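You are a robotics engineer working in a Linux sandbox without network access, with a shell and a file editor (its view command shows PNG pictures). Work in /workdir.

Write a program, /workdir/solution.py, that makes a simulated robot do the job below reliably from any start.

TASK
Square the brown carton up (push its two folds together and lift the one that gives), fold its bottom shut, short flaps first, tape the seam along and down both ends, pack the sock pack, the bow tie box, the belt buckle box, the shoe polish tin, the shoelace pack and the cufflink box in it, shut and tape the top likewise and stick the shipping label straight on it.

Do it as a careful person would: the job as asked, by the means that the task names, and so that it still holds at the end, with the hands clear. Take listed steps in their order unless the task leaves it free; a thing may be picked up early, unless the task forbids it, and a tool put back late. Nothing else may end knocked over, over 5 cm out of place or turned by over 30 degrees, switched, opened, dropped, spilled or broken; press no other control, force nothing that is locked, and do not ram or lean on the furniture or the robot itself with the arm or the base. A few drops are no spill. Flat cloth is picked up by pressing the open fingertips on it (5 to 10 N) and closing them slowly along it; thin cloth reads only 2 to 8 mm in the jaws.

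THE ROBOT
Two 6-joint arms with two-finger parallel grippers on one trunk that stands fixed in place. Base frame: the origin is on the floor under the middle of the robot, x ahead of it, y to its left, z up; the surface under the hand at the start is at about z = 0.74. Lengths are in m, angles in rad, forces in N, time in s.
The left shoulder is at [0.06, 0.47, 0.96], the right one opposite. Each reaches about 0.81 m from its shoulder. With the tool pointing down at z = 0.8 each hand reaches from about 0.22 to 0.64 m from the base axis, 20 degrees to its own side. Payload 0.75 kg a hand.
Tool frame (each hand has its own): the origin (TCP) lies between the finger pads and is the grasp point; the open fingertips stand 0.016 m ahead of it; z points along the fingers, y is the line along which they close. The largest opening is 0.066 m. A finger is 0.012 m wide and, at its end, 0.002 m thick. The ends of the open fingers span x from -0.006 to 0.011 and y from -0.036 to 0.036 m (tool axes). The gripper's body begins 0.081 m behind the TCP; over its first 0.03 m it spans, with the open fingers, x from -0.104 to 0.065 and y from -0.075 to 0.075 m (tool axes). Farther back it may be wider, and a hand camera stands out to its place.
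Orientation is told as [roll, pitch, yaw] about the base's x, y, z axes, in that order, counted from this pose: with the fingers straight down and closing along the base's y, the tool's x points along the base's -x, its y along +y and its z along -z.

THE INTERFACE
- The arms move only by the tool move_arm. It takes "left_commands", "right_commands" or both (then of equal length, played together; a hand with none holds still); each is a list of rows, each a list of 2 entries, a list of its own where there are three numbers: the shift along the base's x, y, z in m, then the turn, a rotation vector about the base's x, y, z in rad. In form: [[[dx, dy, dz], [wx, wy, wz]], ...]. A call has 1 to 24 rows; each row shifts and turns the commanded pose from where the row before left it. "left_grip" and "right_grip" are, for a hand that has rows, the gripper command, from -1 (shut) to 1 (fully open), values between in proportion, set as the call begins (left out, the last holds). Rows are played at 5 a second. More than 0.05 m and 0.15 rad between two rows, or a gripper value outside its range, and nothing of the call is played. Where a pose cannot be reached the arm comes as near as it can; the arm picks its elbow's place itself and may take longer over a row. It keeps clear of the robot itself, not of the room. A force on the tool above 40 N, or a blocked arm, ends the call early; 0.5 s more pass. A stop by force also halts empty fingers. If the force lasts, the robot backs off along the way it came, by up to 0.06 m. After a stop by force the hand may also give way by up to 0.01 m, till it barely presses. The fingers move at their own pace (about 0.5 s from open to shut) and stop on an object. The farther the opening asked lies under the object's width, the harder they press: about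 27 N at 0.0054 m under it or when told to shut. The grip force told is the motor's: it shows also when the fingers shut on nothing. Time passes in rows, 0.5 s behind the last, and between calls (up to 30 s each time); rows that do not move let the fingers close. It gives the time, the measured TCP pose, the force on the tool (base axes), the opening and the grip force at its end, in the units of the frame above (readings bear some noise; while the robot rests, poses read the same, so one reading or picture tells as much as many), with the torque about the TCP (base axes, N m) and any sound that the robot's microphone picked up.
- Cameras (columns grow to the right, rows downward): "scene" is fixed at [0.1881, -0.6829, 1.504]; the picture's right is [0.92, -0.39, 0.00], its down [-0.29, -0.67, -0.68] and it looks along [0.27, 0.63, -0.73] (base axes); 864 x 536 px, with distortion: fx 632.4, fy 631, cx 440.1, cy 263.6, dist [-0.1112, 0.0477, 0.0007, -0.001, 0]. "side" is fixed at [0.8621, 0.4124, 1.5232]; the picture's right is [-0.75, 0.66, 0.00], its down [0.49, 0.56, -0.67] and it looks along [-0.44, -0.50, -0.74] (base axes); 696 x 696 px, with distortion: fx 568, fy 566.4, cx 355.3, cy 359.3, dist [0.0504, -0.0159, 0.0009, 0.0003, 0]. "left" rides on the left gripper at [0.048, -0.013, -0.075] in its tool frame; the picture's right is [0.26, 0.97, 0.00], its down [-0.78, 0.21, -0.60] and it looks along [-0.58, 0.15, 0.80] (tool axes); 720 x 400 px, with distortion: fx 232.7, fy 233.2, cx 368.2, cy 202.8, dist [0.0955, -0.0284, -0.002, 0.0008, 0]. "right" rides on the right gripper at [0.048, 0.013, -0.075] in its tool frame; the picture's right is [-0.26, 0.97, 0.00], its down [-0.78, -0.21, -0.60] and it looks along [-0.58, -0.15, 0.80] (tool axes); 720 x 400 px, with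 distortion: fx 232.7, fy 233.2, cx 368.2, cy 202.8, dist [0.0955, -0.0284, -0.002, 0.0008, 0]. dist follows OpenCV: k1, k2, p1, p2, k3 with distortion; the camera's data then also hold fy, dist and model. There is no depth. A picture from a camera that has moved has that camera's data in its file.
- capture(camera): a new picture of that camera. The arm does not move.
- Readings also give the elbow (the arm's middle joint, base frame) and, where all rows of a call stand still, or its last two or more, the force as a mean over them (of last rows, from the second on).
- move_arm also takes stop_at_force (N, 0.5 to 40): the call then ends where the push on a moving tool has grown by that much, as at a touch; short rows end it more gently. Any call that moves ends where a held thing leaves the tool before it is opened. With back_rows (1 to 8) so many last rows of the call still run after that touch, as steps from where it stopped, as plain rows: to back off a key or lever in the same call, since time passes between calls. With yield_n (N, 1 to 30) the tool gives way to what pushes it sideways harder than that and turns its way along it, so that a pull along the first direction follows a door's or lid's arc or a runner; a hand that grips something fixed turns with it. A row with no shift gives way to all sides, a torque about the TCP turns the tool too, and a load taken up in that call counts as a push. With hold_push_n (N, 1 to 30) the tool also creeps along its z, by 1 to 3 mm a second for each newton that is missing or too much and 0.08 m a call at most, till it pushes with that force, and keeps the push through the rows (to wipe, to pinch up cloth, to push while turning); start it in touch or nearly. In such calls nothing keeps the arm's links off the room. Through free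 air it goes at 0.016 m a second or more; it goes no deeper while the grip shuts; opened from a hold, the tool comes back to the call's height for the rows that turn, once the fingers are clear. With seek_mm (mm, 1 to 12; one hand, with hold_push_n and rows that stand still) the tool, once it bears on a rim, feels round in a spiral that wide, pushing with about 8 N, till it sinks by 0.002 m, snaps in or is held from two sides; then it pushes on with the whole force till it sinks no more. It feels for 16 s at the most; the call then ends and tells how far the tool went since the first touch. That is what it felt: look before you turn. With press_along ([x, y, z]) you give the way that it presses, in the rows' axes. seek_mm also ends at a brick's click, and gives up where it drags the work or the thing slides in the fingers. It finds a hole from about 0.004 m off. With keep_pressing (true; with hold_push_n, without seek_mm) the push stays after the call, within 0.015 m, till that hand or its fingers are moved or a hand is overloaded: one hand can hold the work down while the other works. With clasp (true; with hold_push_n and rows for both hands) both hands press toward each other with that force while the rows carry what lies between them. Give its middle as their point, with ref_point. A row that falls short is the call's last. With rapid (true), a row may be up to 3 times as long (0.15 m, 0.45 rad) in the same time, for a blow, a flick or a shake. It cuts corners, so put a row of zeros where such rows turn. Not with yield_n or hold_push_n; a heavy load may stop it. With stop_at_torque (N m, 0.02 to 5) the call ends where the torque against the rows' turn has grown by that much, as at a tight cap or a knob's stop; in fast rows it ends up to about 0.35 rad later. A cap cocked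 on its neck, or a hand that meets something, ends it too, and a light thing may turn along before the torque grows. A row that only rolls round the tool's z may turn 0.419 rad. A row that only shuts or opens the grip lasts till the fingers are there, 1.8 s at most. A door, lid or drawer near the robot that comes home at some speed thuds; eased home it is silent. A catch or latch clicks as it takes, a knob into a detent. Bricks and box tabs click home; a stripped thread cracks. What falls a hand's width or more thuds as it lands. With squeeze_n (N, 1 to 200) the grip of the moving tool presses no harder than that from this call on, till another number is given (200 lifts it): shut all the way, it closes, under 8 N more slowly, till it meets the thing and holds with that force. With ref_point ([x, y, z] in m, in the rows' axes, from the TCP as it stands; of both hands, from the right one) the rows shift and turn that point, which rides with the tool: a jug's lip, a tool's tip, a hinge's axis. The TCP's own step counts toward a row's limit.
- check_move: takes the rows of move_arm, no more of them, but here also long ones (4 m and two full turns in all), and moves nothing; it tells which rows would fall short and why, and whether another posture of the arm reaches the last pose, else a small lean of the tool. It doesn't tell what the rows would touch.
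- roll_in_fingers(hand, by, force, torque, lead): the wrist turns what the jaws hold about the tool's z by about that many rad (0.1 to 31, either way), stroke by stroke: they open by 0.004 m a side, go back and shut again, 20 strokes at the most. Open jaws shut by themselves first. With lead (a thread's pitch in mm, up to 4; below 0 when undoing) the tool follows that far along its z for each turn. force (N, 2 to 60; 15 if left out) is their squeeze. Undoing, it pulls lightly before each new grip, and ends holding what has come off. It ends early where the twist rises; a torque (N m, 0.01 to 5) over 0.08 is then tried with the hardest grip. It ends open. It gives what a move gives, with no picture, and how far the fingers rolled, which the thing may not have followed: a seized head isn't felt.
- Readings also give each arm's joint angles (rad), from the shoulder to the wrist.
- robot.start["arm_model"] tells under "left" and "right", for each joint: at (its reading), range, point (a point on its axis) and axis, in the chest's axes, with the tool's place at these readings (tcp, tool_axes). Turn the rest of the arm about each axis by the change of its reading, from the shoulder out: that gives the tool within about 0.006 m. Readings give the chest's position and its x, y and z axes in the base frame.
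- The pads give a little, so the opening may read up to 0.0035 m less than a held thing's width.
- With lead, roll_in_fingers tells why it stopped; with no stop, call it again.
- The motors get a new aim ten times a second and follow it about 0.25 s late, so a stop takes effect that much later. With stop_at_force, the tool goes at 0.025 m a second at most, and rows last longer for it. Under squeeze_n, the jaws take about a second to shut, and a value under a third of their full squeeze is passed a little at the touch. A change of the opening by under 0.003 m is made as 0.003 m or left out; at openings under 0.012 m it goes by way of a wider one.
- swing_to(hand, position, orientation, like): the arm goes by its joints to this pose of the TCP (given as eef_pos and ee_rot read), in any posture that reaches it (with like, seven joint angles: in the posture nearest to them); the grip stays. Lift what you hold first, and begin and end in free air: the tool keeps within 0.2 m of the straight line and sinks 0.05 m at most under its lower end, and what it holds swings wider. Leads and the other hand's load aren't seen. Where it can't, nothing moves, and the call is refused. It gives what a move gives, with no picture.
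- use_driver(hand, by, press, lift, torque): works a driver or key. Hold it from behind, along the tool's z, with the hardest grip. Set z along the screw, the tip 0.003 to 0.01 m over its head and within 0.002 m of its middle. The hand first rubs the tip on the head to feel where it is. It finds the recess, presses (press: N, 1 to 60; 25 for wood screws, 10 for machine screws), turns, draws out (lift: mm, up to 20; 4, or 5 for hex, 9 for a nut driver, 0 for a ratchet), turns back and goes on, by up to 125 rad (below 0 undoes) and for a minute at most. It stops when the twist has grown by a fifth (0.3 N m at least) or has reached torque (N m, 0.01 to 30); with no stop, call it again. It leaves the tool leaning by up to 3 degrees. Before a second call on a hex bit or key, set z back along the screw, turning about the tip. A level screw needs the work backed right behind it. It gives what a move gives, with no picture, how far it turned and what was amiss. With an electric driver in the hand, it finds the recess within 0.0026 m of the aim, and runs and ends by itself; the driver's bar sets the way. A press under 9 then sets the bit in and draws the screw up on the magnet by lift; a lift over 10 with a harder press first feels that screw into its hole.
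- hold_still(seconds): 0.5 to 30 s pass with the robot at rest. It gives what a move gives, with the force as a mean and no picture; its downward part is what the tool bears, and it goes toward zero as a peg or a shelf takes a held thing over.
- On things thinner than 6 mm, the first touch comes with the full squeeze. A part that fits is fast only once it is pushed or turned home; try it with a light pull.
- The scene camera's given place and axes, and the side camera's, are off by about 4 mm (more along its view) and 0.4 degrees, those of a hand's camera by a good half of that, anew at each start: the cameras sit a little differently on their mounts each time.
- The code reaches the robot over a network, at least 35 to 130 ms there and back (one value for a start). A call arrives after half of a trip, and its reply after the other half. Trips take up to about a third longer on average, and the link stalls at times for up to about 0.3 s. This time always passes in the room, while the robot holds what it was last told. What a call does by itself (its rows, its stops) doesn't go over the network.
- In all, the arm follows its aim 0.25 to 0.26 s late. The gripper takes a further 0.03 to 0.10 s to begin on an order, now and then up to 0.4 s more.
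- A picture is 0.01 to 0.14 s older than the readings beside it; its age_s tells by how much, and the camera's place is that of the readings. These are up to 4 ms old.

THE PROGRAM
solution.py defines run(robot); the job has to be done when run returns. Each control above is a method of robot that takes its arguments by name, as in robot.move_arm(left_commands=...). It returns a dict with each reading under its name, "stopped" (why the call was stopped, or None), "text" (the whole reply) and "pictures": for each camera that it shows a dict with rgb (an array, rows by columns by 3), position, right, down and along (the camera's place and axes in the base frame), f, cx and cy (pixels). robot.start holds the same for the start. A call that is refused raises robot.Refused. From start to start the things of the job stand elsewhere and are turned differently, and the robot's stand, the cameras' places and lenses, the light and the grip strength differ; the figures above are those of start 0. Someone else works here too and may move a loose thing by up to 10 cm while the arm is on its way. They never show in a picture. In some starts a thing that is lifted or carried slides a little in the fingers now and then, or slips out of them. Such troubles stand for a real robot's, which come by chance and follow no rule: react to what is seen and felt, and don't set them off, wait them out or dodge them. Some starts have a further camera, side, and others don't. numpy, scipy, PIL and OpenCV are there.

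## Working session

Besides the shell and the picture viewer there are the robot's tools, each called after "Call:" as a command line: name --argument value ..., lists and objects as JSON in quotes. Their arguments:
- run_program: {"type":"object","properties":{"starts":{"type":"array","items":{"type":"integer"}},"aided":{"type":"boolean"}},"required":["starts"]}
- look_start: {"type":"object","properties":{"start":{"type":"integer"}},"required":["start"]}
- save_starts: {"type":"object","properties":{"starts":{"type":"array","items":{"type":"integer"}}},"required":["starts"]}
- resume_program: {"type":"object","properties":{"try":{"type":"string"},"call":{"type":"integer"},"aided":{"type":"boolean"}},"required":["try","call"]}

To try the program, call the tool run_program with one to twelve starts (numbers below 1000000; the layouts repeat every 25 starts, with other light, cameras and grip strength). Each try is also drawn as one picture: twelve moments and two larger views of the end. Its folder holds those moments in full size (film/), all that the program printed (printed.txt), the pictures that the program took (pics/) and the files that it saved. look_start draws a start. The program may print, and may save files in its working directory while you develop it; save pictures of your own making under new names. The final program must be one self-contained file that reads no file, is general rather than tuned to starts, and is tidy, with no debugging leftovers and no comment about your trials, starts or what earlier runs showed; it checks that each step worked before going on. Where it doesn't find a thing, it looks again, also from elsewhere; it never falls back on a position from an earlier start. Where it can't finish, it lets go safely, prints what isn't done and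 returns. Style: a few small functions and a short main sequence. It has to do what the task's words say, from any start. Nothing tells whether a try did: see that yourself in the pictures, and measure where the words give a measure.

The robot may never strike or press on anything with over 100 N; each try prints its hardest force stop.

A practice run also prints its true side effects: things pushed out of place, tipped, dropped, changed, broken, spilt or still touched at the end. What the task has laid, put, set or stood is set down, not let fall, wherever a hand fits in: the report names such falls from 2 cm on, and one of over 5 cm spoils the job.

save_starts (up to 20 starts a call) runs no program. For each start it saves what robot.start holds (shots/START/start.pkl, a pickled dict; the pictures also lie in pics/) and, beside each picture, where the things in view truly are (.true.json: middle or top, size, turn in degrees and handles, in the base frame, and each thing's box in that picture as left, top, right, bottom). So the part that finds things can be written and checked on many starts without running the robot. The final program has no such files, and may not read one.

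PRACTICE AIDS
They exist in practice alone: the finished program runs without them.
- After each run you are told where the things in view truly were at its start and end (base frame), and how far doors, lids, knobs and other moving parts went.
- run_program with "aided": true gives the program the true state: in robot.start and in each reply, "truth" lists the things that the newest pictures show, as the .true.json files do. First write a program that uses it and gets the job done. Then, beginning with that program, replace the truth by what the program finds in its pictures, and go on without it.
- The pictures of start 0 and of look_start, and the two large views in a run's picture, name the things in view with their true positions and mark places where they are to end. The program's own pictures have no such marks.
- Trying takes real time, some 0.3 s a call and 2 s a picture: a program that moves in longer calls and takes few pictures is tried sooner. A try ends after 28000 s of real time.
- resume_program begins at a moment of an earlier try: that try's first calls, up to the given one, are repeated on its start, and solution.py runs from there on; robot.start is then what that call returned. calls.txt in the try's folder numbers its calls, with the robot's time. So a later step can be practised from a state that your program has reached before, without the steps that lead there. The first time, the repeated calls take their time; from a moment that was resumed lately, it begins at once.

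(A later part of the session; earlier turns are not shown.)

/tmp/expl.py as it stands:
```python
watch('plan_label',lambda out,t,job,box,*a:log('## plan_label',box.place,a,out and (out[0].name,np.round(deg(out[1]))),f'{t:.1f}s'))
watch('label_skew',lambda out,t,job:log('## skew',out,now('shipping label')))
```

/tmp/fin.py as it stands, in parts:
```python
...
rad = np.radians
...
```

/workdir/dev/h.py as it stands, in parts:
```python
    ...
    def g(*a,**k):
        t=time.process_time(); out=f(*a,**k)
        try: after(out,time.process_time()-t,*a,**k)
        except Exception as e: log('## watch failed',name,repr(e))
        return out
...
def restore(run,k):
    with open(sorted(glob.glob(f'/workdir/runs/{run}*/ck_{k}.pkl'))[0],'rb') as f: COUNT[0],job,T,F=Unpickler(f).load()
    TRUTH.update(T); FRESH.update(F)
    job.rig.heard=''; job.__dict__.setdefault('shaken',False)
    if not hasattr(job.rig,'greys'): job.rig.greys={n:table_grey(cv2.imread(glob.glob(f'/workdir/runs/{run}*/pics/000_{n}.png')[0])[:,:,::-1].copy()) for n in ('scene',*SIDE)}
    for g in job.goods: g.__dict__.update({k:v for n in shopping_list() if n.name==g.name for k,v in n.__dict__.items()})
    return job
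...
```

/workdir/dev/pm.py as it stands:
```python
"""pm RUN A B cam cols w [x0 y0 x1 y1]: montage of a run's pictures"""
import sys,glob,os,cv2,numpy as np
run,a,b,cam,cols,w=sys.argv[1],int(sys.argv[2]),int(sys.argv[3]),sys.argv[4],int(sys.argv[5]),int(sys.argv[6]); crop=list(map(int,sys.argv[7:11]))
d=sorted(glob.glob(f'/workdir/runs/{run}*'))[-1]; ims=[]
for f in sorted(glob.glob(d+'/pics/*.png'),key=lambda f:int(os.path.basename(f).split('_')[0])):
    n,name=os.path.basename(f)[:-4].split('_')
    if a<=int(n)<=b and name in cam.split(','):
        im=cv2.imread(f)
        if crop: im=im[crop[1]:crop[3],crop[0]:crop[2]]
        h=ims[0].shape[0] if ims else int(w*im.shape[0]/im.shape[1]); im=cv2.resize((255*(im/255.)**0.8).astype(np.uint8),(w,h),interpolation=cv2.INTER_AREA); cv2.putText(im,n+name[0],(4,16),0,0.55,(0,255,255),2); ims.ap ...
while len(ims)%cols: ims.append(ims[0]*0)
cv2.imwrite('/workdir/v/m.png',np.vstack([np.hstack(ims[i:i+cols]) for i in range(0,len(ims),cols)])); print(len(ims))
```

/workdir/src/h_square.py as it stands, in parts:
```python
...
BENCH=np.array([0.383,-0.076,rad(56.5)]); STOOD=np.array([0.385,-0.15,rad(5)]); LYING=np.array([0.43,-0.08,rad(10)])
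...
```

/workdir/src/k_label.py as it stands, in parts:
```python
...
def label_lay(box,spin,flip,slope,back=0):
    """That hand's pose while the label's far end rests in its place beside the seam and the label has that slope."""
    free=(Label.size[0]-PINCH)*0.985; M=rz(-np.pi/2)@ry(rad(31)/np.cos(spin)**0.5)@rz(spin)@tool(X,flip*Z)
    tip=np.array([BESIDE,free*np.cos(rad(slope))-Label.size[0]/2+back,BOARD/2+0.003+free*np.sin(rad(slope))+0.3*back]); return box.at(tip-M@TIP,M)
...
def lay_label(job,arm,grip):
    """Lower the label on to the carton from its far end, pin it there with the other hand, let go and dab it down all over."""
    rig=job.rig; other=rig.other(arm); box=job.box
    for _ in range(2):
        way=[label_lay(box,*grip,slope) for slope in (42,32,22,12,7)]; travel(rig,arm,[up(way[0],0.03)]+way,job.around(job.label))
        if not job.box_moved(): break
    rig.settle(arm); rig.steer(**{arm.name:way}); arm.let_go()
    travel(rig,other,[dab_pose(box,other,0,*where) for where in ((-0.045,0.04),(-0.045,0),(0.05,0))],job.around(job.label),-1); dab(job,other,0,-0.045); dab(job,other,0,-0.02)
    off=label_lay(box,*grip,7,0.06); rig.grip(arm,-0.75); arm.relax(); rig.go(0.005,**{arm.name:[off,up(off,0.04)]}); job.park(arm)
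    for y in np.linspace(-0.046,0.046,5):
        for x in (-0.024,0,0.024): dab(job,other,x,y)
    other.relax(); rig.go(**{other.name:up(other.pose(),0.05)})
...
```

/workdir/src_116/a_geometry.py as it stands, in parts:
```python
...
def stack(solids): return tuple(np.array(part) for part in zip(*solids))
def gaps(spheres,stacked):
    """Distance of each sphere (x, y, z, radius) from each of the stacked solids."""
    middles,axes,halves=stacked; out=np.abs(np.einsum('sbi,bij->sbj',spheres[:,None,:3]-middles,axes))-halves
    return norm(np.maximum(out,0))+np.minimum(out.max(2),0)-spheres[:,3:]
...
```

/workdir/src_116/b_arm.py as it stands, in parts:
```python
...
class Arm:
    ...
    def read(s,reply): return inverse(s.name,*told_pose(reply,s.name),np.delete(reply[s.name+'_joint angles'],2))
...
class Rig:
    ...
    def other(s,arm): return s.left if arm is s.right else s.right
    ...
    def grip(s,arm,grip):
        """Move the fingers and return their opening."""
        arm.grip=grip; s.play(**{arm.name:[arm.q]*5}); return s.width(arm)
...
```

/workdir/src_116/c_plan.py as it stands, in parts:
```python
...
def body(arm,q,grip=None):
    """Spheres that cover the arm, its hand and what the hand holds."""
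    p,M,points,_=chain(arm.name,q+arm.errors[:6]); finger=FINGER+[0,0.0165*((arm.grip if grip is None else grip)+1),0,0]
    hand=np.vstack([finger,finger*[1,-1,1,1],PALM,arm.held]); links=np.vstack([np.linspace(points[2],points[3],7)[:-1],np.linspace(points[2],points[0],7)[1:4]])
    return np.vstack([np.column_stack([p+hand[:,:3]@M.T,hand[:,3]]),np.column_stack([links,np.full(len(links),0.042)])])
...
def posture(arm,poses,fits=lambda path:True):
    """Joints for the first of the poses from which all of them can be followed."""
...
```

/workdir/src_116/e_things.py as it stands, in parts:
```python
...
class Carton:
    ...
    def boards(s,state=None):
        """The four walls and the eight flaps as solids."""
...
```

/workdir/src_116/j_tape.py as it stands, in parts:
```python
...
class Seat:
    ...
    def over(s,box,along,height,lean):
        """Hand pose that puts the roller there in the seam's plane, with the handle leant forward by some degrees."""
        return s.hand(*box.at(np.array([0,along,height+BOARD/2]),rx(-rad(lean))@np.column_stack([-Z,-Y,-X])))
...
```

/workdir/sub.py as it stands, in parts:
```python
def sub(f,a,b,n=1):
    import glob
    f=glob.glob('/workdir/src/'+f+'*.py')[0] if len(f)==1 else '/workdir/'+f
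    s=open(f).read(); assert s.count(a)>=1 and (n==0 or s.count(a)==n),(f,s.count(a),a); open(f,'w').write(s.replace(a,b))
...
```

View /workdir/runs/117_start109/film.png

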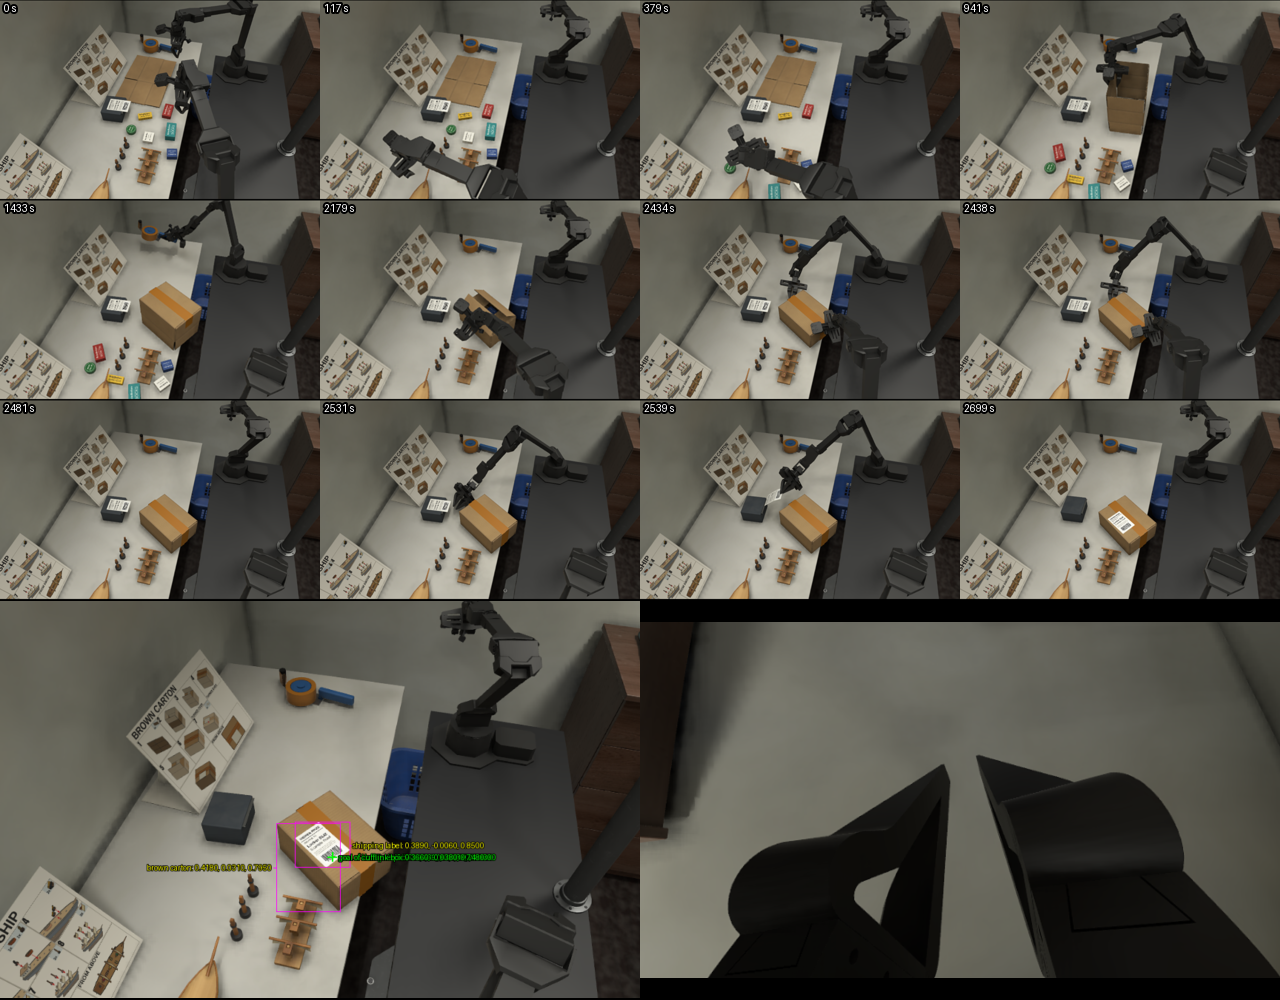

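```bash
cd /workdir && cat > /tmp/lab4.py <<'E'
exec(open('/workdir/dev/lib.py').read())
job=restore('091_start109',12); rig=job.rig; box=job.box; box.place=BENCH+[-0.018,0.024,0]
for arm,spin,flip in ((rig.right,60,1),(rig.right,60,-1),(rig.right,45,1),(rig.right,45,-1),(rig.left,0,1),(rig.left,0,-1),(rig.left,-15,1),(rig.left,-15,-1),(rig.left,15,-1),(rig.left,-30,-1),(rig.left,-45,-1)):
    out=[]
    for slope in (7,12,17,22,27):
        try:
            q=posture(arm,[label_lay(box,rad(spin),flip,slope)]); g=gaps(body(arm,q,-1),stack(box.boards())).min(1); out.append((round(g[12:].min()*1000),int(g[12:].argmin())))
        except Unreachable: out.append(None)
    print(arm.name,spin,flip,out)
E
python3 /tmp/lab4.py; for r in 099_start221 097_start213 097_start222 095_start1002; do echo $r; sed -n '/^## STEP 12/,$p' runs/$r/log.txt | grep -A7 'moved False' | cut -c1-150 | grep ' m ' | head -7; done; python3 dev/pm.py 117 1380 1412 scene,right,left 3 500 2>&1 | tail -1
```

```text
right 60 1 [(-24, 0), (-17, 0), (-9, 0), (-1, 0), (7, 0)]
right 60 -1 [(-24, 4), (-16, 4), (-7, 4), (1, 4), (8, 4)]
right 45 1 [(-12, 0), (-10, 0), (-5, 0), (2, 0), (9, 0)]
right 45 -1 [(-10, 4), (-8, 4), (-3, 4), (3, 4), (10, 4)]
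left 0 1 [(19, 0), (22, 0), (26, 0), (30, 0), (34, 0)]
left 0 -1 [(19, 4), (23, 4), (26, 4), (30, 4), (34, 4)]
left -15 1 [(16, 0), (21, 0), (24, 0), (29, 0), (33, 0)]
left -15 -1 [(15, 4), (20, 4), (24, 4), (28, 4), (33, 4)]
left 15 -1 [(16, 4), (19, 4), (23, 4), (27, 4), (32, 4)]
left -30 -1 [(9, 4), (13, 4), (18, 4), (23, 4), (29, 4)]
left -45 -1 [(13, 4), (16, 4), (21, 4), (26, 4), (32, 4)]
099_start221
097_start213
1114 m l at [ 0.378 -0.027  0.957] err [ 1  1 -1] rot [ 3 -3  4] push [0. 0. 0.] w 0.0 q [ 1.26  0.52  1.5  -1.23  0.83  0.03] F [-3.3, 10.2, 0.4]
1115 m l at [ 0.378 -0.026  0.925] err [ 1  1 -3] rot [ 4 -1  6] push [0. 0. 0.] w 0.0 q [ 1.26  0.57  1.53 -1.29  0.8   0.13] F [-0.5, -1.1, 4.6]
1116 m l at [ 0.367 -0.02   0.909] err [-1  2 -5] rot [9 1 3] push [0. 0. 0.] w 0.0 q [ 1.27  0.58  1.58 -1.33  0.8   0.2 ] F [1.2, -4.5, 1.1]
1117 m l at [ 0.363 -0.017  0.9  ] err [1 1 1] rot [-7  1  6] push [0. 0. 0.] w 0.0 q [ 1.28  0.58  1.62 -1.37  0.8   0.27] F [0.8, -1.6, 2.7]
1118 m l at [ 0.357 -0.013  0.883] err [0 2 1] rot [-9 -3  3] push [0. 0. 0.] w 0.0 q [ 1.29  0.6   1.65 -1.42  0.8   0.35] F [0.7, -1.4, 3.3]
1119 m l at [ 0.356 -0.012  0.872] err [-1  3 -2] rot [-3  9 11] push [0. 0. 0.] w 0.0 q [ 1.29  0.62  1.65 -1.41  0.8   0.37] F [0.0, 1.6, 2.5]
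1120 m r at [ 0.134 -0.765  1.038] err [-1  6 -2] rot [ -7  -1 -12] push [0. 0. 0.] w 0.0 q [-1.28 -0.62  2.37 -0.03  0.69  0.04] F [0.7, -1.2, -0.4]
097_start222
1237 m l at [ 0.383 -0.028  0.957] err [ 0  0 -1] rot [ 0 -3  3] push [0. 0. 0.] w 0.0 q [ 1.14  0.46  1.62 -1.39  0.53  0.06] F [-3.3, 8.8, 2.0]
1238 m l at [ 0.383 -0.029  0.928] err [-1 -2 -1] rot [2 3 1] push [0. 0. 0.] w 0.0 q [ 1.14  0.51  1.64 -1.52  0.52  0.21] F [-0.2, -1.8, 3.2]
1239 m l at [ 0.374 -0.022  0.912] err [-1  0 -2] rot [ 6 -4 -4] push [0. 0. 0.] w 0.0 q [ 1.16  0.51  1.71 -1.65  0.53  0.34] F [1.7, -2.6, 2.7]
1240 m l at [ 0.367 -0.018  0.901] err [-1 -1  2] rot [-2 -3  1] push [0. 0. 0.] w 0.0 q [ 1.17  0.52  1.74 -1.73  0.54  0.45] F [1.2, -2.3, 3.9]
1241 m l at [ 0.365 -0.015  0.883] err [1 0 0] rot [-4 -6  0] push [0. 0. 0.] w 0.0 q [ 1.17  0.54  1.77 -1.83  0.55  0.57] F [0.6, -2.1, 4.1]
1242 m l at [ 0.363 -0.014  0.875] err [0 0 0] rot [-3 -3  2] push [0. 0. 0.] w 0.0 q [ 1.17  0.56  1.78 -1.86  0.56  0.61] F [3.1, -0.5, 4.7]
1243 m r at [ 0.134 -0.764  1.031] err [-3  3  1] rot [ -8  -1 -10] push [0. 0. 0.] w 0.0 q [-1.31 -0.62  2.36 -0.01  0.7   0.01] F [-0.8, -1.8, 0.4]
095_start1002
1258 m l at [ 0.389 -0.026  0.958] err [0 1 0] rot [ 0  1 -2] push [0. 0. 0.] w 0.0 q [ 1.14  0.43  1.65  1.74 -0.46  0.09] F [-4.3, 8.3, 2.5]
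1259 m l at [ 0.391 -0.027  0.929] err [2 0 0] rot [ 0 -3 -3] push [0. 0. 0.] w 0.0 q [ 1.14  0.49  1.67  1.58 -0.45  0.26] F [0.1, -2.4, 4.1]
1260 m l at [ 0.382 -0.021  0.912] err [ 2  0 -2] rot [ 3  4 10] push [0. 0. 0.] w 0.0 q [ 1.16  0.49  1.72  1.5  -0.47  0.38] F [1.9, -2.1, 3.4]
1261 m l at [ 0.375 -0.016  0.899] err [2 1 0] rot [4 3 6] push [0. 0. 0.] w 0.0 q [ 1.17  0.5   1.76  1.4  -0.48  0.48] F [2.0, -1.2, 3.4]
1262 m l at [ 0.37  -0.014  0.883] err [0 0 0] rot [-2  3  0] push [0. 0. 0.] w 0.0 q [ 1.17  0.52  1.79  1.3  -0.49  0.61] F [1.5, -1.9, 3.7]
1263 m l at [ 0.369 -0.013  0.874] err [0 0 0] rot [-2 -3 -1] push [0. 0. 0.] w 0.0 q [ 1.17  0.54  1.8   1.24 -0.5   0.67] F [1.8, -2.1, 4.3]
1264 m r at [ 0.141 -0.753  1.025] err [-4  2 -4] rot [-3  8  1] push [0. 0. 0.] w 0.0 q [-1.31 -0.61  2.37  0.    0.69 -0.02] F [1.1, 1.1, -1.5]
12
```

```bash
cd /workdir && python3 - <<'E'
exec(open('/workdir/sub.py').read())
sub('k','''let go and dab it down all over."""
    rig=job.rig; other=rig.other(arm); box=job.box
''','''let go and dab it down all over.
    A hand that holds it from the side stops higher, to keep its body off the lid."""
    rig=job.rig; other=rig.other(arm); box=job.box; slopes=np.maximum([42,32,22,12,7],np.interp(abs(grip[0]),rad([30,60]),[7,22]))
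''')
sub('k','for slope in (42,32,22,12,7)]; travel','for slope in slopes]; travel')
sub('k','off=label_lay(box,*grip,7,0.06)','off=label_lay(box,*grip,slopes[-1],0.06)')
E
EXP=/tmp/expl.py ./mk 99 091_start109 12; grep -n "def lay_label" -A13 src/k_label.py
```

```text
43:def lay_label(job,arm,grip):
44-    """Lower the label on to the carton from its far end, pin it there with the other hand, let go and dab it down all over.
45-    A hand that holds it from the side stops higher, to keep its body off the lid."""
46-    rig=job.rig; other=rig.other(arm); box=job.box; slopes=np.maximum([42,32,22,12,7],np.interp(abs(grip[0]),rad([30,60]),[7,22]))
47-    for _ in range(2):
48-        way=[label_lay(box,*grip,slope) for slope in slopes]; travel(rig,arm,[up(way[0],0.03)]+way,job.around(job.label))
49-        if not job.box_moved(): break
50-    rig.settle(arm); rig.steer(**{arm.name:way}); arm.let_go()
51-    travel(rig,other,[dab_pose(box,other,0,*where) for where in ((-0.045,0.04),(-0.045,0),(0.05,0))],job.around(job.label),-1); dab(job,other,0,-0.045); dab(job,other,0,-0.02)
52-    off=label_lay(box,*grip,slopes[-1],0.06); rig.grip(arm,-0.75); arm.relax(); rig.go(0.005,**{arm.name:[off,up(off,0.04)]}); job.park(arm)
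53-    for y in np.linspace(-0.046,0.046,5):
54-        for x in (-0.024,0,0.024): dab(job,other,x,y)
55-    other.relax(); rig.go(**{other.name:up(other.pose(),0.05)})
56-def label_skew(job):
```

Call:
resume_program --try "091_start109" --call 1252 --aided true

```text
start 109: the program ran to its end; ended at 2656 s after 147 calls; force stops 0; side effects: none; picture: runs/118_start109/film.png
truly, at the start (base frame, m): brown carton middle [0.574, -0.297, 0.742], turned -92.0 degrees; sock pack middle [0.342, -0.022, 0.759], turned -84.0 degrees; brown carton inside top [0.527, -0.295, 0.828], turned -92.0 degrees; bow tie box middle [0.387, -0.153, 0.753], turned -91.0 degrees; belt buckle box middle [0.445, 0.036, 0.752], turned -87.0 degrees; shoe polish tin middle [0.546, 0.01, 0.751], turned -94.0 degrees; shoelace pack middle [0.501, -0.094, 0.75], turned -156.0 degrees; cufflink box middle [0.31, 0.101, 0.755], turned 12.0 degrees; shipping label middle [0.64, -0.085, 0.815], turned -85.0 degrees; small sail middle [0.405, 0.131, 0.779], turned -90.0 degrees; brown carton left bottom flap middle [0.483, -0.258, 0.749], turned to 0.0 degrees (shut 90.0, open 0.0); brown carton front bottom flap middle [0.477, -0.293, 0.742], turned to 0.0 degrees (shut 90.0, open 0.0); small sail middle [0.405, 0.186, 0.779], turned -90.0 degrees; brown carton back bottom flap middle [0.471, -0.463, 0.752], turned to 0.0 degrees (shut 90.0, open 0.0); small sail middle [0.405, 0.241, 0.779], turned -90.0 degrees; sail stand middle [0.405, 0.185, 0.77], turned -90.0 degrees
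truly, at the end (base frame, m): brown carton middle [0.412, 0.023, 0.795], turned -35.0 degrees; shipping label middle [0.386, -0.017, 0.85], turned -125.0 degrees; large sail middle [0.405, 0.781, 0.784], turned -90.0 degrees; ship cabin middle [0.37, 0.665, 0.759], turned -82.0 degrees; sail stand middle [0.405, 0.835, 0.775], turned -90.0 degrees; lifeboat middle [0.355, 0.515, 0.748], turned -100.0 degrees
truly, parts that move: brown carton left bottom flap turns from 90 (shut) to 0 (open) degrees: 0 at the start, 0 to 89.7 on the way, 89.7 at the end; brown carton front bottom flap turns from 90 (shut) to 0 (open) degrees: 0 at the start, 0 to 90 on the way, 90 at the end; brown carton back bottom flap turns from 90 (shut) to 0 (open) degrees: 0 at the start, 0 to 90 on the way, 90 at the end; brown carton front top flap turns from 90 (shut) to 0 (open) degrees: 90.4 at the start, 90.3 to 90.4 on the way, 90.4 at the end; brown carton left top flap turns from 90 (shut) to 0 (open) degrees: 92.3 at the start, 92.2 to 92.3 on the way, 92.2 at the end; brown carton right top flap turns from 90 (shut) to 0 (open) degrees: 93.1 at the start, 92.9 to 93.1 on the way, 92.9 at the end; brown carton back top flap turns from 90 (shut) to 0 (open) degrees: 90.2 at the start, 89.8 to 90.2 on the way, 89.8 at the end; brown carton left wall turns from 90 (shut) to 0 (open) degrees: 88.9 at the start, 88.9 to 88.9 on the way, 88.9 at the end
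done 12
```

```bash
cd /workdir; grep -v 'capture\|^#t' runs/118_start109/log.txt | cut -c1-170 | tail -n +34 | head -42; grep '## skew' runs/118_start109/log.txt | cut -c1-200; ls runs/118_start109/pics/*.png | tail -4; python3 - <<'E'
import cv2,glob,numpy as np
f=sorted(glob.glob('/workdir/runs/118_start109/pics/*_right.png'))[-2:]+sorted(glob.glob('/workdir/runs/118_start109/pics/*_scene.png'))[-1:]
ims=[cv2.resize(cv2.imread(x),(720,420)) for x in f]; cv2.imwrite('/workdir/v/m.png',np.vstack([np.hstack(ims[:2]),np.hstack([ims[2],ims[2]*0])]))
E
```

```text
1277 m l at [0.256 0.023 0.819] err [2 0 0] rot [3 3 4] push [ 5.  -3.3 -0. ] w 0.0 q [ 1.25  0.48  1.81 -0.51  0.57  2.2 ] F [1.0, -8.9, -6.5]
1277 m r at [ 0.477 -0.139  0.813] err [1 1 2] rot [11  1 -1] push [-5.   3.3 -0. ] w 0.0 q [0.36 0.76 1.67 1.48 0.96 0.71] F [6.8, -2.7, 3.2]
1278 m l at [0.225 0.042 0.816] err [ 0  0 -3] rot [ 4  1 -3] push [0. 0. 0.] w 0.0 q [ 1.31  0.42  1.93 -0.58  0.54  2.33] F [3.0, -9.0, -3.3]
1278 m r at [ 0.499 -0.156  0.814] err [-1  0  2] rot [4 7 5] push [0. 0. 0.] w 0.0 q [0.31 0.79 1.59 1.4  1.   0.77] F [-11.1, -2.6, 4.8]
1279 m l at [0.214 0.04  0.9  ] err [ 1  1 -4] rot [12 -2 -3] push [0. 0. 0.] w 0.0 q [ 1.37  0.2   2.02 -0.75  0.56  2.29] F [1.1, -7.3, -3.3]
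1280 m l at [0.336 0.148 0.97 ] err [-23 -18 -56] rot [223 117 471] push [0. 0. 0.] w 0.0 q [ 0.76  0.07  1.83  0.26  0.96 -0.1 ] F [0.5, -2.2, -4.6]
1281 m l at [0.359 0.164 1.024] err [-1 -2 -2] rot [-2 -8  1] push [0. 0. 0.] w 0.0 q [ 0.55  0.03  1.77  0.6   1.1  -0.89] F [0.0, -0.2, -5.0]
1283 m l at [0.198 0.077 1.028] err [ 2  0 -4] rot [ 4 -7 -7] push [0. 0. 0.] w 0.0 q [ 1.44 -0.03  1.83 -0.52  1.07  0.74] F [2.1, -9.8, 1.8]
1285 m l at [0.244 0.72  1.029] err [106 -40  -2] rot [ -34   30 -322] push [0. 0. 0.] w 0.0 q [-0.89 -0.53  2.3  -0.09  0.74  0.13] F [3.6, 3.9, 2.2]
1286 m l at [0.139 0.755 1.028] err [ 2 -5 -4] rot [10  8 -2] push [0. 0. 0.] w 0.0 q [-1.27 -0.62  2.38 -0.04  0.69  0.04] F [1.9, 4.9, 3.0]
1287 m r at [ 0.446 -0.258  1.201] err [-3 -2  1] rot [ 0 -2 -3] push [0. 0. 0.] w 0.0 q [ 0.37 -0.3   1.8   0.58  0.64  0.12] F [6.8, 1.8, 4.1]
1288 m r at [ 0.184 -0.165  1.029] err [ 1 -2 -3] rot [-4 -4 -3] push [0. 0. 0.] w 0.0 q [ 1.49 -0.27  2.1  -0.57  1.13  0.92] F [0.2, 0.2, 4.3]
1290 m r at [ 0.336 -0.268  1.023] err [-2  0 -3] rot [-4  9 -6] push [0. 0. 0.] w 0.0 q [ 0.34 -0.21  2.05  0.61  1.15 -1.  ] F [-6.8, -2.1, -2.7]
1292 m r at [ 0.229 -0.724  1.031] err [93 42 -8] rot [ 77  37 408] push [0. 0. 0.] w 0.0 q [-1.01 -0.55  2.31  0.1   0.78 -0.17] F [4.5, -5.7, 3.7]
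1293 m r at [ 0.133 -0.764  1.038] err [-2  3 -1] rot [-10  -1  -6] push [0. 0. 0.] w 0.0 q [-1.3  -0.62  2.37 -0.01  0.69  0.01] F [0.6, -4.7, 1.9]
## 1294 box 108439 U 0.51 4s [ 0.369 -0.054] 55.2 c90 [87 93 88 96] ERR [ 6 -5  1] 0.2 | ([0.412, 0.023, 0.795], -35.0, 90) wall 89 bot 90 90 90 . top 90 92 90 93
## plan_label [ 0.369 -0.054  0.964] () ('right', array([60., 57., 28.])) 0.4s
1295 m r at [ 0.133 -0.763  1.038] err [-3  3 -1] rot [-10   0  -7] push [0. 0. 0.] w 0.023 q [-1.3  -0.62  2.37 -0.01  0.69  0.  ] F [1.3, -4.9, 2.8]
1296 m r at [ 0.538 -0.144  0.852] err [-2  2  3] rot [ 1 -3  4] push [0. 0. 0.] w 0.023 q [ 0.32  0.82  1.67  2.01  1.07 -0.62] F [-8.9, -3.7, 5.6]
1297 m r at [ 0.553 -0.109  0.822] err [-2  1  4] rot [11  4  8] push [0. 0. 0.] w 0.023 q [ 0.41  0.9   1.57  2.11  0.93 -0.56] F [-9.5, -4.8, 5.4]
1298 m r at [ 0.556 -0.11   0.818] err [1 0 0] rot [-3 -6 -2] push [0. 0. 0.] w 0.023 q [ 0.41  0.91  1.56  2.12  0.92 -0.58] F [-6.5, -3.6, 5.9]
1299 m r at [ 0.576 -0.111  0.817] err [ 1 -2 -1] rot [ -3   0 -12] push [0. 0. 0.] w 0.023 q [ 0.39  0.95  1.47  2.07  0.89 -0.51] F [-11.1, -3.1, 4.7]
1300 m r at [ 0.594 -0.107  0.819] err [0 0 1] rot [-2 -2 -1] push [0. 0. 0.] w 0.023 q [ 0.38  0.99  1.36  2.    0.88 -0.43] F [-11.4, -5.7, 5.1]
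1301 m r at [ 0.598 -0.105  0.833] err [ 4  1 15] rot [ 19 -25   8] push [0. 0. 0.] w 0.0 q [ 0.38  0.98  1.34  2.    0.89 -0.42] F [-15.9, -8.1, 11.5]
1302 m r at [ 0.514 -0.113  0.936] err [-1  0 -2] rot [-7  0  0] push [0. 0. 0.] w 0.0 q [ 0.44  0.53  1.8   2.04  0.83 -0.43] F [9.8, 4.9, -5.7]
1303 m r at [ 0.485 -0.095  1.154] err [-1 -2  1] rot [-2  7 -3] push [0. 0. 0.] w 0.0 q [0.61 0.11 1.59 1.03 0.44 0.73] F [0.2, -1.6, -5.5]
1304 m r at [ 0.479 -0.079  1.133] err [-3 -1  0] rot [ 2 12 -2] push [0. 0. 0.] w 0.0 q [0.66 0.13 1.63 1.04 0.34 0.8 ] F [0.8, -0.9, 3.7]
1305 s r at [ 0.41  -0.021  0.998] err [-1 -2 -1] rot [2 6 2] push [0. 0. 0.] w 0.0 q [ 1.01  0.28  1.87  1.09 -0.33  1.27] F [2.3, 1.3, 3.7]
1306 m r at [ 0.366 -0.022  0.954] err [-1 -3 -1] rot [1 5 0] push [0. 0. 0.] w 0.0 q [ 1.17  0.35  1.98  1.11 -0.62  1.47] F [2.6, 2.1, 3.9]
## 1309 box 50693 U 0.74 3s [ 0.364 -0.051] 55.4 c90 [87 93 88 96] ERR [ 1 -3  1] 0.4 | ([0.412, 0.023, 0.795], -35.0, 90) wall 89 bot . . 90 . top 90 92 90 93
## 1309 moved False
1310 m r at [ 0.368 -0.02   0.955] err [ 0 -1  0] rot [-3 -6 -2] push [0. 0. 0.] w 0.0 q [ 1.17  0.35  1.97  1.12 -0.63  1.46] F [-3.8, -10.0, 0.7]
1311 m r at [ 0.367 -0.018  0.926] err [-1  1  1] rot [-3 -7  8] push [0. 0. 0.] w 0.0 q [ 1.17  0.42  1.98  1.01 -0.66  1.58] F [0.6, 2.4, 3.7]
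1312 m r at [ 0.36  -0.014  0.912] err [1 0 1] rot [-2 -7 -4] push [0. 0. 0.] w 0.0 q [ 1.19  0.46  1.97  1.02 -0.7   1.61] F [-3.4, -8.0, 3.8]
1313 m r at [ 0.353 -0.008  0.896] err [0 1 0] rot [ 4 -3  3] push [0. 0. 0.] w 0.0 q [ 1.21  0.51  1.97  1.   -0.73  1.66] F [-2.5, -7.7, 4.2]
1314 m r at [ 0.353 -0.007  0.897] err [0 2 1] rot [ 5 -2 -2] push [0. 0. 0.] w 0.0 q [ 1.21  0.51  1.96  1.01 -0.73  1.65] F [-2.4, -7.8, 3.5]
1315 m r at [ 0.353 -0.007  0.897] err [0 2 1] rot [ 5 -3 -2] push [0. 0. 0.] w 0.0 q [ 1.21  0.51  1.96  1.01 -0.73  1.65] F [-0.8, -4.9, 3.4]
1316 m l at [0.559 0.498 1.022] err [130 537 113] rot [-117   71 1623] push [0. 0. 0.] w 0.0 q [-0.13  0.17  1.57  0.22  0.9  -0.87] F [-8.6, -1.6, -2.9]
1317 m l at [ 0.426 -0.043  0.908] err [-3 -4 -1] rot [-11  -2 -11] push [0. 0. 0.] w 0.0 q [ 0.83  0.81  0.9   0.42  1.1  -1.62] F [-10.9, 12.2, -0.2]
1318 m l at [ 0.427 -0.041  0.917] err [-3 -3 -3] rot [-4 -3 -7] push [0. 0. 0.] w 0.0 q [ 0.83  0.8   0.88  0.41  1.12 -1.6 ] F [1.2, -0.9, -5.1]
1319 m l at [ 0.426 -0.042  0.877] err [-4 -4 -2] rot [ -8   0 -13] push [0. 0. 0.] w 0.0 q [ 0.83  0.83  0.95  0.44  1.02 -1.66] F [1.2, -1.2, 4.1]
1320 m l at [ 0.426 -0.041  0.868] err [-3 -3 -1] rot [-7  1 -5] push [-0. -0. -7.] w 0.0 q [ 0.83  0.84  0.97  0.45  1.   -1.66] F [1.9, -2.2, 16.2]
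## skew 0.8799169432291021 {'name': 'shipping label', 'centre': [0.386, -0.017, 0.85], 'size': [0.076, 0.114, 0.0], 'yaw': -125.0, 'tilt': 0, 'foot_top_z': [0.849, 0.85]}
runs/118_start109/pics/1458_scene.png
runs/118_start109/pics/1460_right.png
runs/118_start109/pics/1462_right.png
runs/118_start109/pics/1464_scene.png
```

View /workdir/v/m.png

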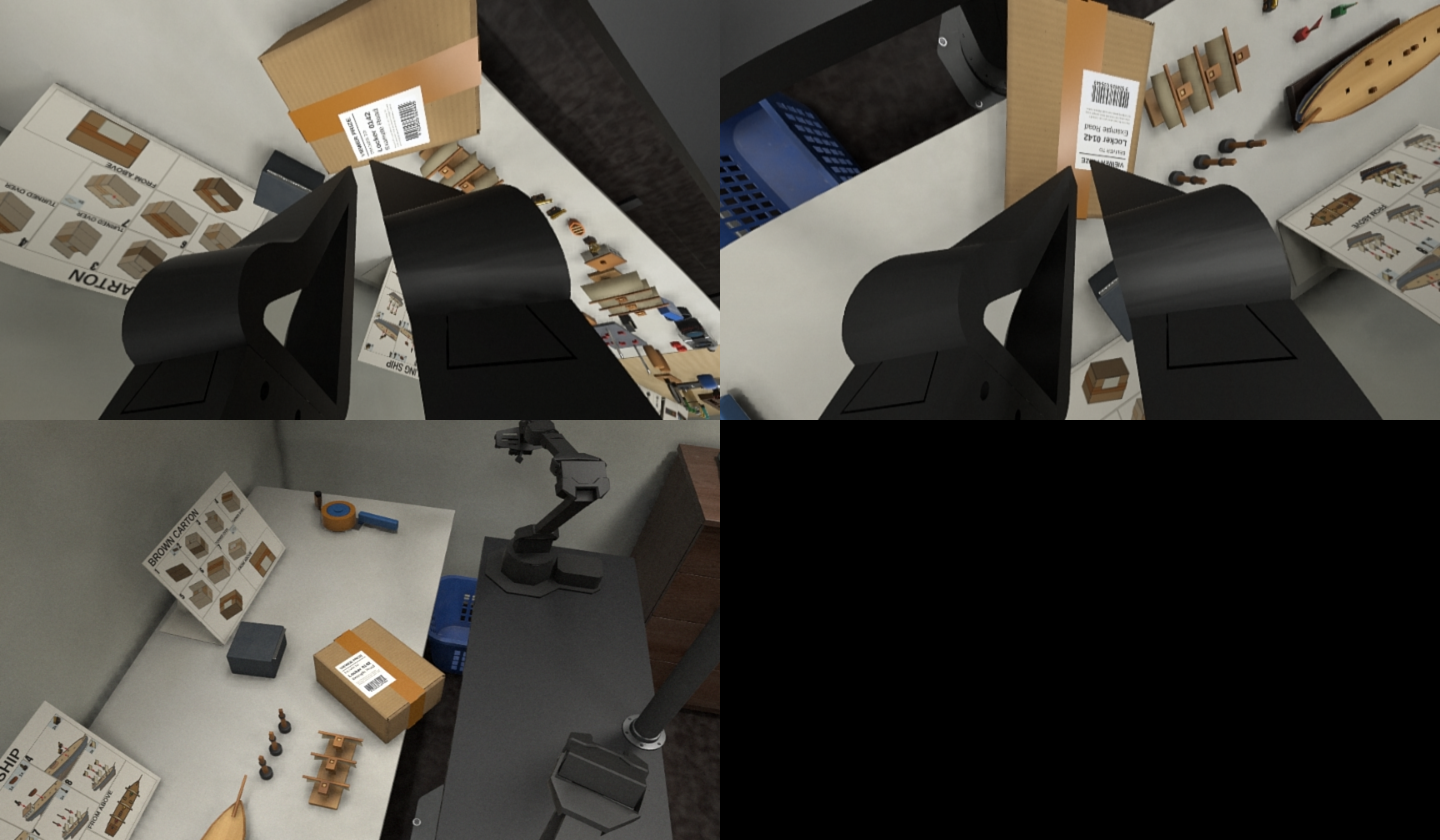

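```bash
cd /workdir && python3 final.py && cp solution.py final_119.py && rm -rf src_119 && cp -r src src_119 && diff final_116.py final_119.py; python3 -m pyflakes solution.py 2>&1 | head
```

```text
3265 lines, longest 118 over 0
2352a2353,2365
> def slide_carton(job, goal):
>     """Slide the upright carton to a place, by its end walls or else by its long ones."""
>     way = np.array(
>         [np.r_[spot(place, job.box.rim() - 0.045), place[2], 0] for place in np.linspace(job.box.place, goal, 6)]
>     )
>     try:
>         clasp(job, way, LONG, left=(64, 90, 115), right=(62, 35, 65))
>     except Unreachable:
>         clasp(job, way - [0, 0, 0, np.pi / 2, 0], SHORT, left=(54, 40, 65), right=(64, 100, 65))
>     job.box.place = goal.copy()
>     job.look_at_box()
> 
> 
2354,2356c2367
<     """Slide the carton back to the bench, by its end walls or else by its long ones, if it has left it or does not
<     stand fit for a purpose.
<     """
---
>     """Slide the carton back to the bench if it has left it or does not stand fit for a purpose."""
2360,2368c2371
<         way = np.array(
<             [np.r_[spot(place, job.box.rim() - 0.045), place[2], 0] for place in np.linspace(job.box.place, BENCH, 6)]
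<         )
<         try:
<             clasp(job, way, LONG, left=(64, 90, 115), right=(62, 35, 65))
<         except Unreachable:
<             clasp(job, way - [0, 0, 0, np.pi / 2, 0], SHORT, left=(54, 40, 65), right=(64, 100, 65))
<         job.box.place = BENCH.copy()
<         job.look_at_box()
---
>         slide_carton(job, BENCH)
3069,3071c3072,3074
< def plan_label(job):
<     """The arm and the grasp (spin, flip, pitch) that have the most room to take the label and can lay it; the left
<     arm if it can.
---
> def plan_label(job, box, least=-0.008):
>     """The arm and the grasp (spin, flip, pitch) that have the most room to take the label from beside a carton and
>     can lay it on that, or None; the left arm if it can.
3073c3076
<     stacked = stack(job.around(job.label))
---
>     stacked = stack(job.around(job.label, job.box) + box.boards())
3085c3088
<             if merit(grip) < -0.015:
---
>             if merit(grip) < least:
3089c3092
<                 posture(arm, [label_lay(job.box, *grip[:2], slope) for slope in (42, 7)])
---
>                 posture(arm, [label_lay(box, *grip[:2], slope) for slope in (42, 7)])
3091c3094,3106
<     raise Trouble('there is no room to take the label')
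---
> 
> 
> def clear_feeder(job):
>     """Slide the carton a little off the bench, if that gives a hand room at the label's feeder."""
>     box = copy.deepcopy(job.box)
>     for shift in ([-0.018, 0.024, 0], [-0.018, -0.024, 0], [0, 0.06, 0], [0, -0.06, 0]):
>         box.place = BENCH + shift
>         if (
>             footing(area(box.place, [-SHORT / 2, -LONG / 2], [SHORT / 2, LONG / 2]), job.around(job.box)) > 0.015
>             and plan_label(job, box)
>         ):
>             slide_carton(job, box.place)
>             return
3100c3115,3120
<     arm, grip = plan_label(job)
---
>     if not plan_label(job, job.box):
>         clear_feeder(job)
>     plan = plan_label(job, job.box) or plan_label(job, job.box, -0.015)
>     if not plan:
>         raise Trouble('there is no room to take the label')
>     arm, grip = plan
3134c3154
<     over.
---
>     over. A hand that holds it from the side stops higher, to keep its body off the lid.
3138a3159
>     slopes = np.maximum([42, 32, 22, 12, 7], np.interp(abs(grip[0]), rad([30, 60]), [7, 22]))
3140c3161
<         way = [label_lay(box, *grip, slope) for slope in (42, 32, 22, 12, 7)]
---
>         way = [label_lay(box, *grip, slope) for slope in slopes]
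3154c3175
<     off = label_lay(box, *grip, 7, 0.06)
---
>     off = label_lay(box, *grip, slopes[-1], 0.06)
python3.13: No module named pyflakes
```

Call:
run_program --starts '[261,262,284,263,264,265,309,266,267,268,269,271]'

```text
start 261: the program ran to its end; ended at 2186 s after 1166 calls; force stops 0; side effects: none; picture: runs/119_start261/film.png
truly, at the start (base frame, m): brown carton middle [0.48, -0.085, 0.742], turned -90.0 degrees; sock pack middle [0.356, 0.097, 0.759], turned 85.0 degrees; brown carton inside top [0.433, -0.085, 0.828], turned -90.0 degrees; bow tie box middle [0.44, 0.12, 0.753], turned -92.0 degrees; belt buckle box middle [0.44, 0.227, 0.752], turned -87.0 degrees; shoe polish tin middle [0.507, 0.178, 0.751], turned -87.0 degrees; shoelace pack middle [0.61, 0.275, 0.75], turned 0.0 degrees; cufflink box middle [0.318, 0.214, 0.755], turned 92.0 degrees; shipping label middle [0.64, 0.175, 0.815], turned -90.0 degrees; small sail middle [0.405, 0.331, 0.779], turned -90.0 degrees; small sail middle [0.405, 0.386, 0.779], turned -90.0 degrees; brown carton left bottom flap middle [0.388, -0.05, 0.749], turned to 0.0 degrees (shut 90.0, open 0.0); brown carton front bottom flap middle [0.384, -0.085, 0.742], turned to 0.0 degrees (shut 90.0, open 0.0); topmast middle [0.54, 0.305, 0.783], turned -70.0 degrees; sail stand middle [0.405, 0.385, 0.77], turned -90.0 degrees; small sail middle [0.405, 0.441, 0.779], turned -90.0 degrees
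truly, at the end (base frame, m): brown carton middle [0.434, 0.008, 0.795], turned -33.0 degrees; sock pack middle [0.403, -0.03, 0.766], turned 144.0 degrees; brown carton inside top [0.387, -0.065, 0.748], turned -33.0 degrees; bow tie box middle [0.371, -0.093, 0.76], turned -22.0 degrees; belt buckle box middle [0.407, -0.029, 0.797], turned 149.0 degrees; shoe polish tin middle [0.406, -0.028, 0.82], turned -40.0 degrees; shoelace pack middle [0.377, -0.099, 0.783], turned -32.0 degrees; cufflink box middle [0.368, -0.091, 0.808], turned -122.0 degrees; shipping label middle [0.416, -0.028, 0.85], turned -123.0 degrees; lifeboat middle [0.355, 0.715, 0.748], turned -100.0 degrees; ship cabin middle [0.37, 0.865, 0.759], turned -82.0 degrees; model cannon middle [0.356, 0.582, 0.751], turned -115.0 degrees; large sail middle [0.405, 0.981, 0.784], turned -90.0 degrees
truly, parts that move: brown carton left bottom flap turns from 90 (shut) to 0 (open) degrees: 0 at the start, 0 to 159.2 on the way, 89.7 at the end; brown carton front bottom flap turns from 90 (shut) to 0 (open) degrees: 0 at the start, -39.8 to 90.6 on the way, 90 at the end; brown carton left wall turns from 90 (shut) to 0 (open) degrees: 2 at the start, 2 to 91 on the way, 88 at the end; brown carton back bottom flap turns from 90 (shut) to 0 (open) degrees: 0 at the start, -42.6 to 90.7 on the way, 90 at the end; brown carton right bottom flap turns from 90 (shut) to 0 (open) degrees: -0 at the start, -0 to 163.5 on the way, 89.8 at the end; brown carton back wall turns from 90 (shut) to 0 (open) degrees: 178 at the start, 45 to 178 on the way, 91.9 at the end; brown carton right wall turns from 90 (shut) to 0 (open) degrees: 2 at the start, 2 to 135 on the way, 88.1 at the end; brown carton back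 top flap turns from 90 (shut) to 0 (open) degrees: 0 at the start, -38 to 90.5 on the way, 89.8 at the end

start 262: the program ran to its end; ended at 2121 s after 1144 calls; force stops 0; side effects: none; picture: runs/119_start262/film.png
truly, at the start (base frame, m): brown carton middle [0.343, -0.169, 0.742], turned -70.0 degrees; sock pack middle [0.326, 0.051, 0.759], turned -101.0 degrees; brown carton inside top [0.299, -0.185, 0.828], turned -70.0 degrees; bow tie box middle [0.431, 0.07, 0.753], turned -81.0 degrees; belt buckle box middle [0.387, 0.165, 0.752], turned -81.0 degrees; shoe polish tin middle [0.519, 0.019, 0.751], turned 130.0 degrees; shoelace pack middle [0.274, 0.237, 0.75], turned 91.0 degrees; cufflink box middle [0.299, 0.144, 0.755], turned 173.0 degrees; shipping label middle [0.609, 0.134, 0.815], turned -91.0 degrees; brown carton left wall middle [0.331, -0.136, 0.749], turned to 2.0 degrees (shut 90.0, open 0.0); small sail middle [0.355, 0.281, 0.779], turned -90.0 degrees; brown carton front top flap middle [0.434, -0.136, 0.742], turned to 0.0 degrees (shut 90.0, open 0.0); brown carton left top flap middle [0.418, -0.105, 0.749], turned to 0.0 degrees (shut 90.0, open 0.0); brown carton back wall middle [0.401, -0.329, 0.752], turned to 178.0 degrees (shut 90.0, open 0.0); brown carton left bottom flap middle [0.244, -0.168, 0.749], turned to 0.0 degrees (shut 90.0, open 0.0); brown carton front bottom flap middle [0.253, -0.202, 0.742], turned to 0.0 degrees (shut 90.0, open 0.0)
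truly, at the end (base frame, m): brown carton middle [0.428, -0.004, 0.795], turned -32.0 degrees; sock pack middle [0.397, -0.046, 0.766], turned -32.0 degrees; brown carton inside top [0.382, -0.077, 0.748], turned -32.0 degrees; bow tie box middle [0.364, -0.109, 0.76], turned -34.0 degrees; belt buckle box middle [0.399, -0.044, 0.797], turned 137.0 degrees; shoe polish tin middle [0.398, -0.043, 0.82], turned 83.0 degrees; shoelace pack middle [0.36, -0.105, 0.783], turned -32.0 degrees; cufflink box middle [0.364, -0.106, 0.808], turned 147.0 degrees; shipping label middle [0.406, -0.04, 0.85], turned -122.0 degrees; ship cabin middle [0.32, 0.815, 0.759], turned -82.0 degrees; lifeboat middle [0.305, 0.665, 0.748], turned -100.0 degrees; large sail middle [0.355, 0.931, 0.784], turned -90.0 degrees; model cannon middle [0.306, 0.532, 0.751], turned -115.0 degrees; sail stand middle [0.355, 0.985, 0.775], turned -90.0 degrees; ship hull middle [0.5, 0.645, 0.791], turned -90.0 degrees
truly, parts that move: brown carton left wall turns from 90 (shut) to 0 (open) degrees: 2 at the start, 2 to 135 on the way, 89.8 at the end; brown carton front top flap turns from 90 (shut) to 0 (open) degrees: 0 at the start, -41.9 to 90.6 on the way, 90.6 at the end; brown carton left top flap turns from 90 (shut) to 0 (open) degrees: 0 at the start, 0 to 159.1 on the way, 95.1 at the end; brown carton back wall turns from 90 (shut) to 0 (open) degrees: 178 at the start, 45 to 178 on the way, 90.2 at the end; brown carton left bottom flap turns from 90 (shut) to 0 (open) degrees: 0 at the start, 0 to 158.6 on the way, 89.7 at the end; brown carton front bottom flap turns from 90 (shut) to 0 (open) degrees: 0 at the start, -37.6 to 90.7 on the way, 90 at the end; brown carton back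 top flap turns from 90 (shut) to 0 (open) degrees: 0 at the start, -37.7 to 90.6 on the way, 90.2 at the end; brown carton back bottom flap turns from 90 (shut) to 0 (open) degrees: 0 at the start, -43.2 to 90.7 on the way, 90 at the end

start 284: the program ran to its end; ended at 688 s after 333 calls; force stops 0; side effects: none; picture: runs/119_start284/film.png
truly, at the start (base frame, m): brown carton middle [0.574, -0.297, 0.742], turned -92.0 degrees; sock pack middle [0.342, -0.022, 0.759], turned -84.0 degrees; brown carton inside top [0.527, -0.295, 0.828], turned -92.0 degrees; bow tie box middle [0.387, -0.153, 0.753], turned -91.0 degrees; belt buckle box middle [0.445, 0.036, 0.752], turned -87.0 degrees; shoe polish tin middle [0.546, 0.01, 0.751], turned -94.0 degrees; shoelace pack middle [0.501, -0.094, 0.75], turned -156.0 degrees; cufflink box middle [0.31, 0.101, 0.755], turned 12.0 degrees; shipping label middle [0.64, -0.085, 0.815], turned -85.0 degrees; small sail middle [0.405, 0.131, 0.779], turned -90.0 degrees; small sail middle [0.405, 0.186, 0.779], turned -90.0 degrees; small sail middle [0.405, 0.241, 0.779], turned -90.0 degrees; sail stand middle [0.405, 0.185, 0.77], turned -90.0 degrees; brown carton front bottom flap middle [0.477, -0.293, 0.742], turned to 0.0 degrees (shut 90.0, open 0.0); brown carton left bottom flap middle [0.483, -0.258, 0.749], turned to 0.0 degrees (shut 90.0, open 0.0); topmast middle [0.54, 0.105, 0.783], turned -70.0 degrees
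truly, at the end (base frame, m): brown carton middle [0.574, -0.297, 0.742], turned -92.0 degrees; sock pack middle [0.314, 0.286, 0.759], turned 44.0 degrees; brown carton inside top [0.527, -0.295, 0.828], turned -92.0 degrees; bow tie box middle [0.387, -0.153, 0.753], turned -91.0 degrees; belt buckle box middle [0.421, 0.319, 0.752], turned -63.0 degrees; shoe polish tin middle [0.555, 0.005, 0.751], turned -96.0 degrees; shoelace pack middle [0.501, -0.094, 0.75], turned -156.0 degrees; cufflink box middle [0.314, 0.147, 0.755], turned -3.0 degrees; shipping label middle [0.64, -0.085, 0.815], turned -85.0 degrees; large sail middle [0.405, 0.781, 0.784], turned -90.0 degrees; ship cabin middle [0.37, 0.665, 0.759], turned -82.0 degrees; sail stand middle [0.405, 0.835, 0.775], turned -90.0 degrees; lifeboat middle [0.355, 0.515, 0.748], turned -100.0 degrees
truly, parts that move: brown carton front bottom flap turns from 90 (shut) to 0 (open) degrees: 0 at the start, 0 to 0 on the way, 0 at the end; brown carton left bottom flap turns from 90 (shut) to 0 (open) degrees: 0 at the start, 0 to 0 on the way, 0 at the end; brown carton back bottom flap turns from 90 (shut) to 0 (open) degrees: 0 at the start, 0 to 0 on the way, 0 at the end; brown carton right bottom flap turns from 90 (shut) to 0 (open) degrees: -0 at the start, -0 to -0 on the way, -0 at the end; brown carton left wall turns from 90 (shut) to 0 (open) degrees: 2 at the start, 2 to 2 on the way, 2 at the end; brown carton back wall turns from 90 (shut) to 0 (open) degrees: 178 at the start, 178 to 178 on the way, 178 at the end; brown carton right wall turns from 90 (shut) to 0 (open) degrees: 2 at the start, 2 to 2 on the way, 2 at the end; brown carton right top flap turns from 90 (shut) to 0 (open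) degrees: -0 at the start, -0 to -0 on the way, -0 at the end
Stopped because the shoe polish tin does not come down. Not done: square the carton, stand it bottom up, spread the bottom flaps, fold the bottom shut, tape the bottom, lay it down, stand it top up, spread the top flaps, pack the goods, fold the top shut, tape the top, stick the label on

start 263: the program ran to its end; ended at 2253 s after 1180 calls; force stops 0; side effects: none; picture: runs/119_start263/film.png
truly, at the start (base frame, m): brown carton middle [0.429, -0.172, 0.742], turned -110.0 degrees; sock pack middle [0.282, 0.067, 0.759], turned -23.0 degrees; brown carton inside top [0.384, -0.156, 0.828], turned -110.0 degrees; bow tie box middle [0.387, 0.085, 0.753], turned -91.0 degrees; belt buckle box middle [0.398, 0.194, 0.752], turned 168.0 degrees; shoe polish tin middle [0.498, 0.154, 0.751], turned -150.0 degrees; shoelace pack middle [0.515, 0.02, 0.75], turned 22.0 degrees; cufflink box middle [0.315, 0.191, 0.755], turned -69.0 degrees; shipping label middle [0.618, 0.167, 0.815], turned -108.0 degrees; small sail middle [0.355, 0.282, 0.779], turned -90.0 degrees; small sail middle [0.355, 0.337, 0.779], turned -90.0 degrees; topmast middle [0.49, 0.255, 0.783], turned -70.0 degrees; brown carton left bottom flap middle [0.354, -0.107, 0.749], turned to 0.0 degrees (shut 90.0, open 0.0); sail stand middle [0.355, 0.335, 0.77], turned -90.0 degrees; topmast middle [0.49, 0.315, 0.783], turned -80.0 degrees; small sail middle [0.355, 0.392, 0.779], turned -90.0 degrees
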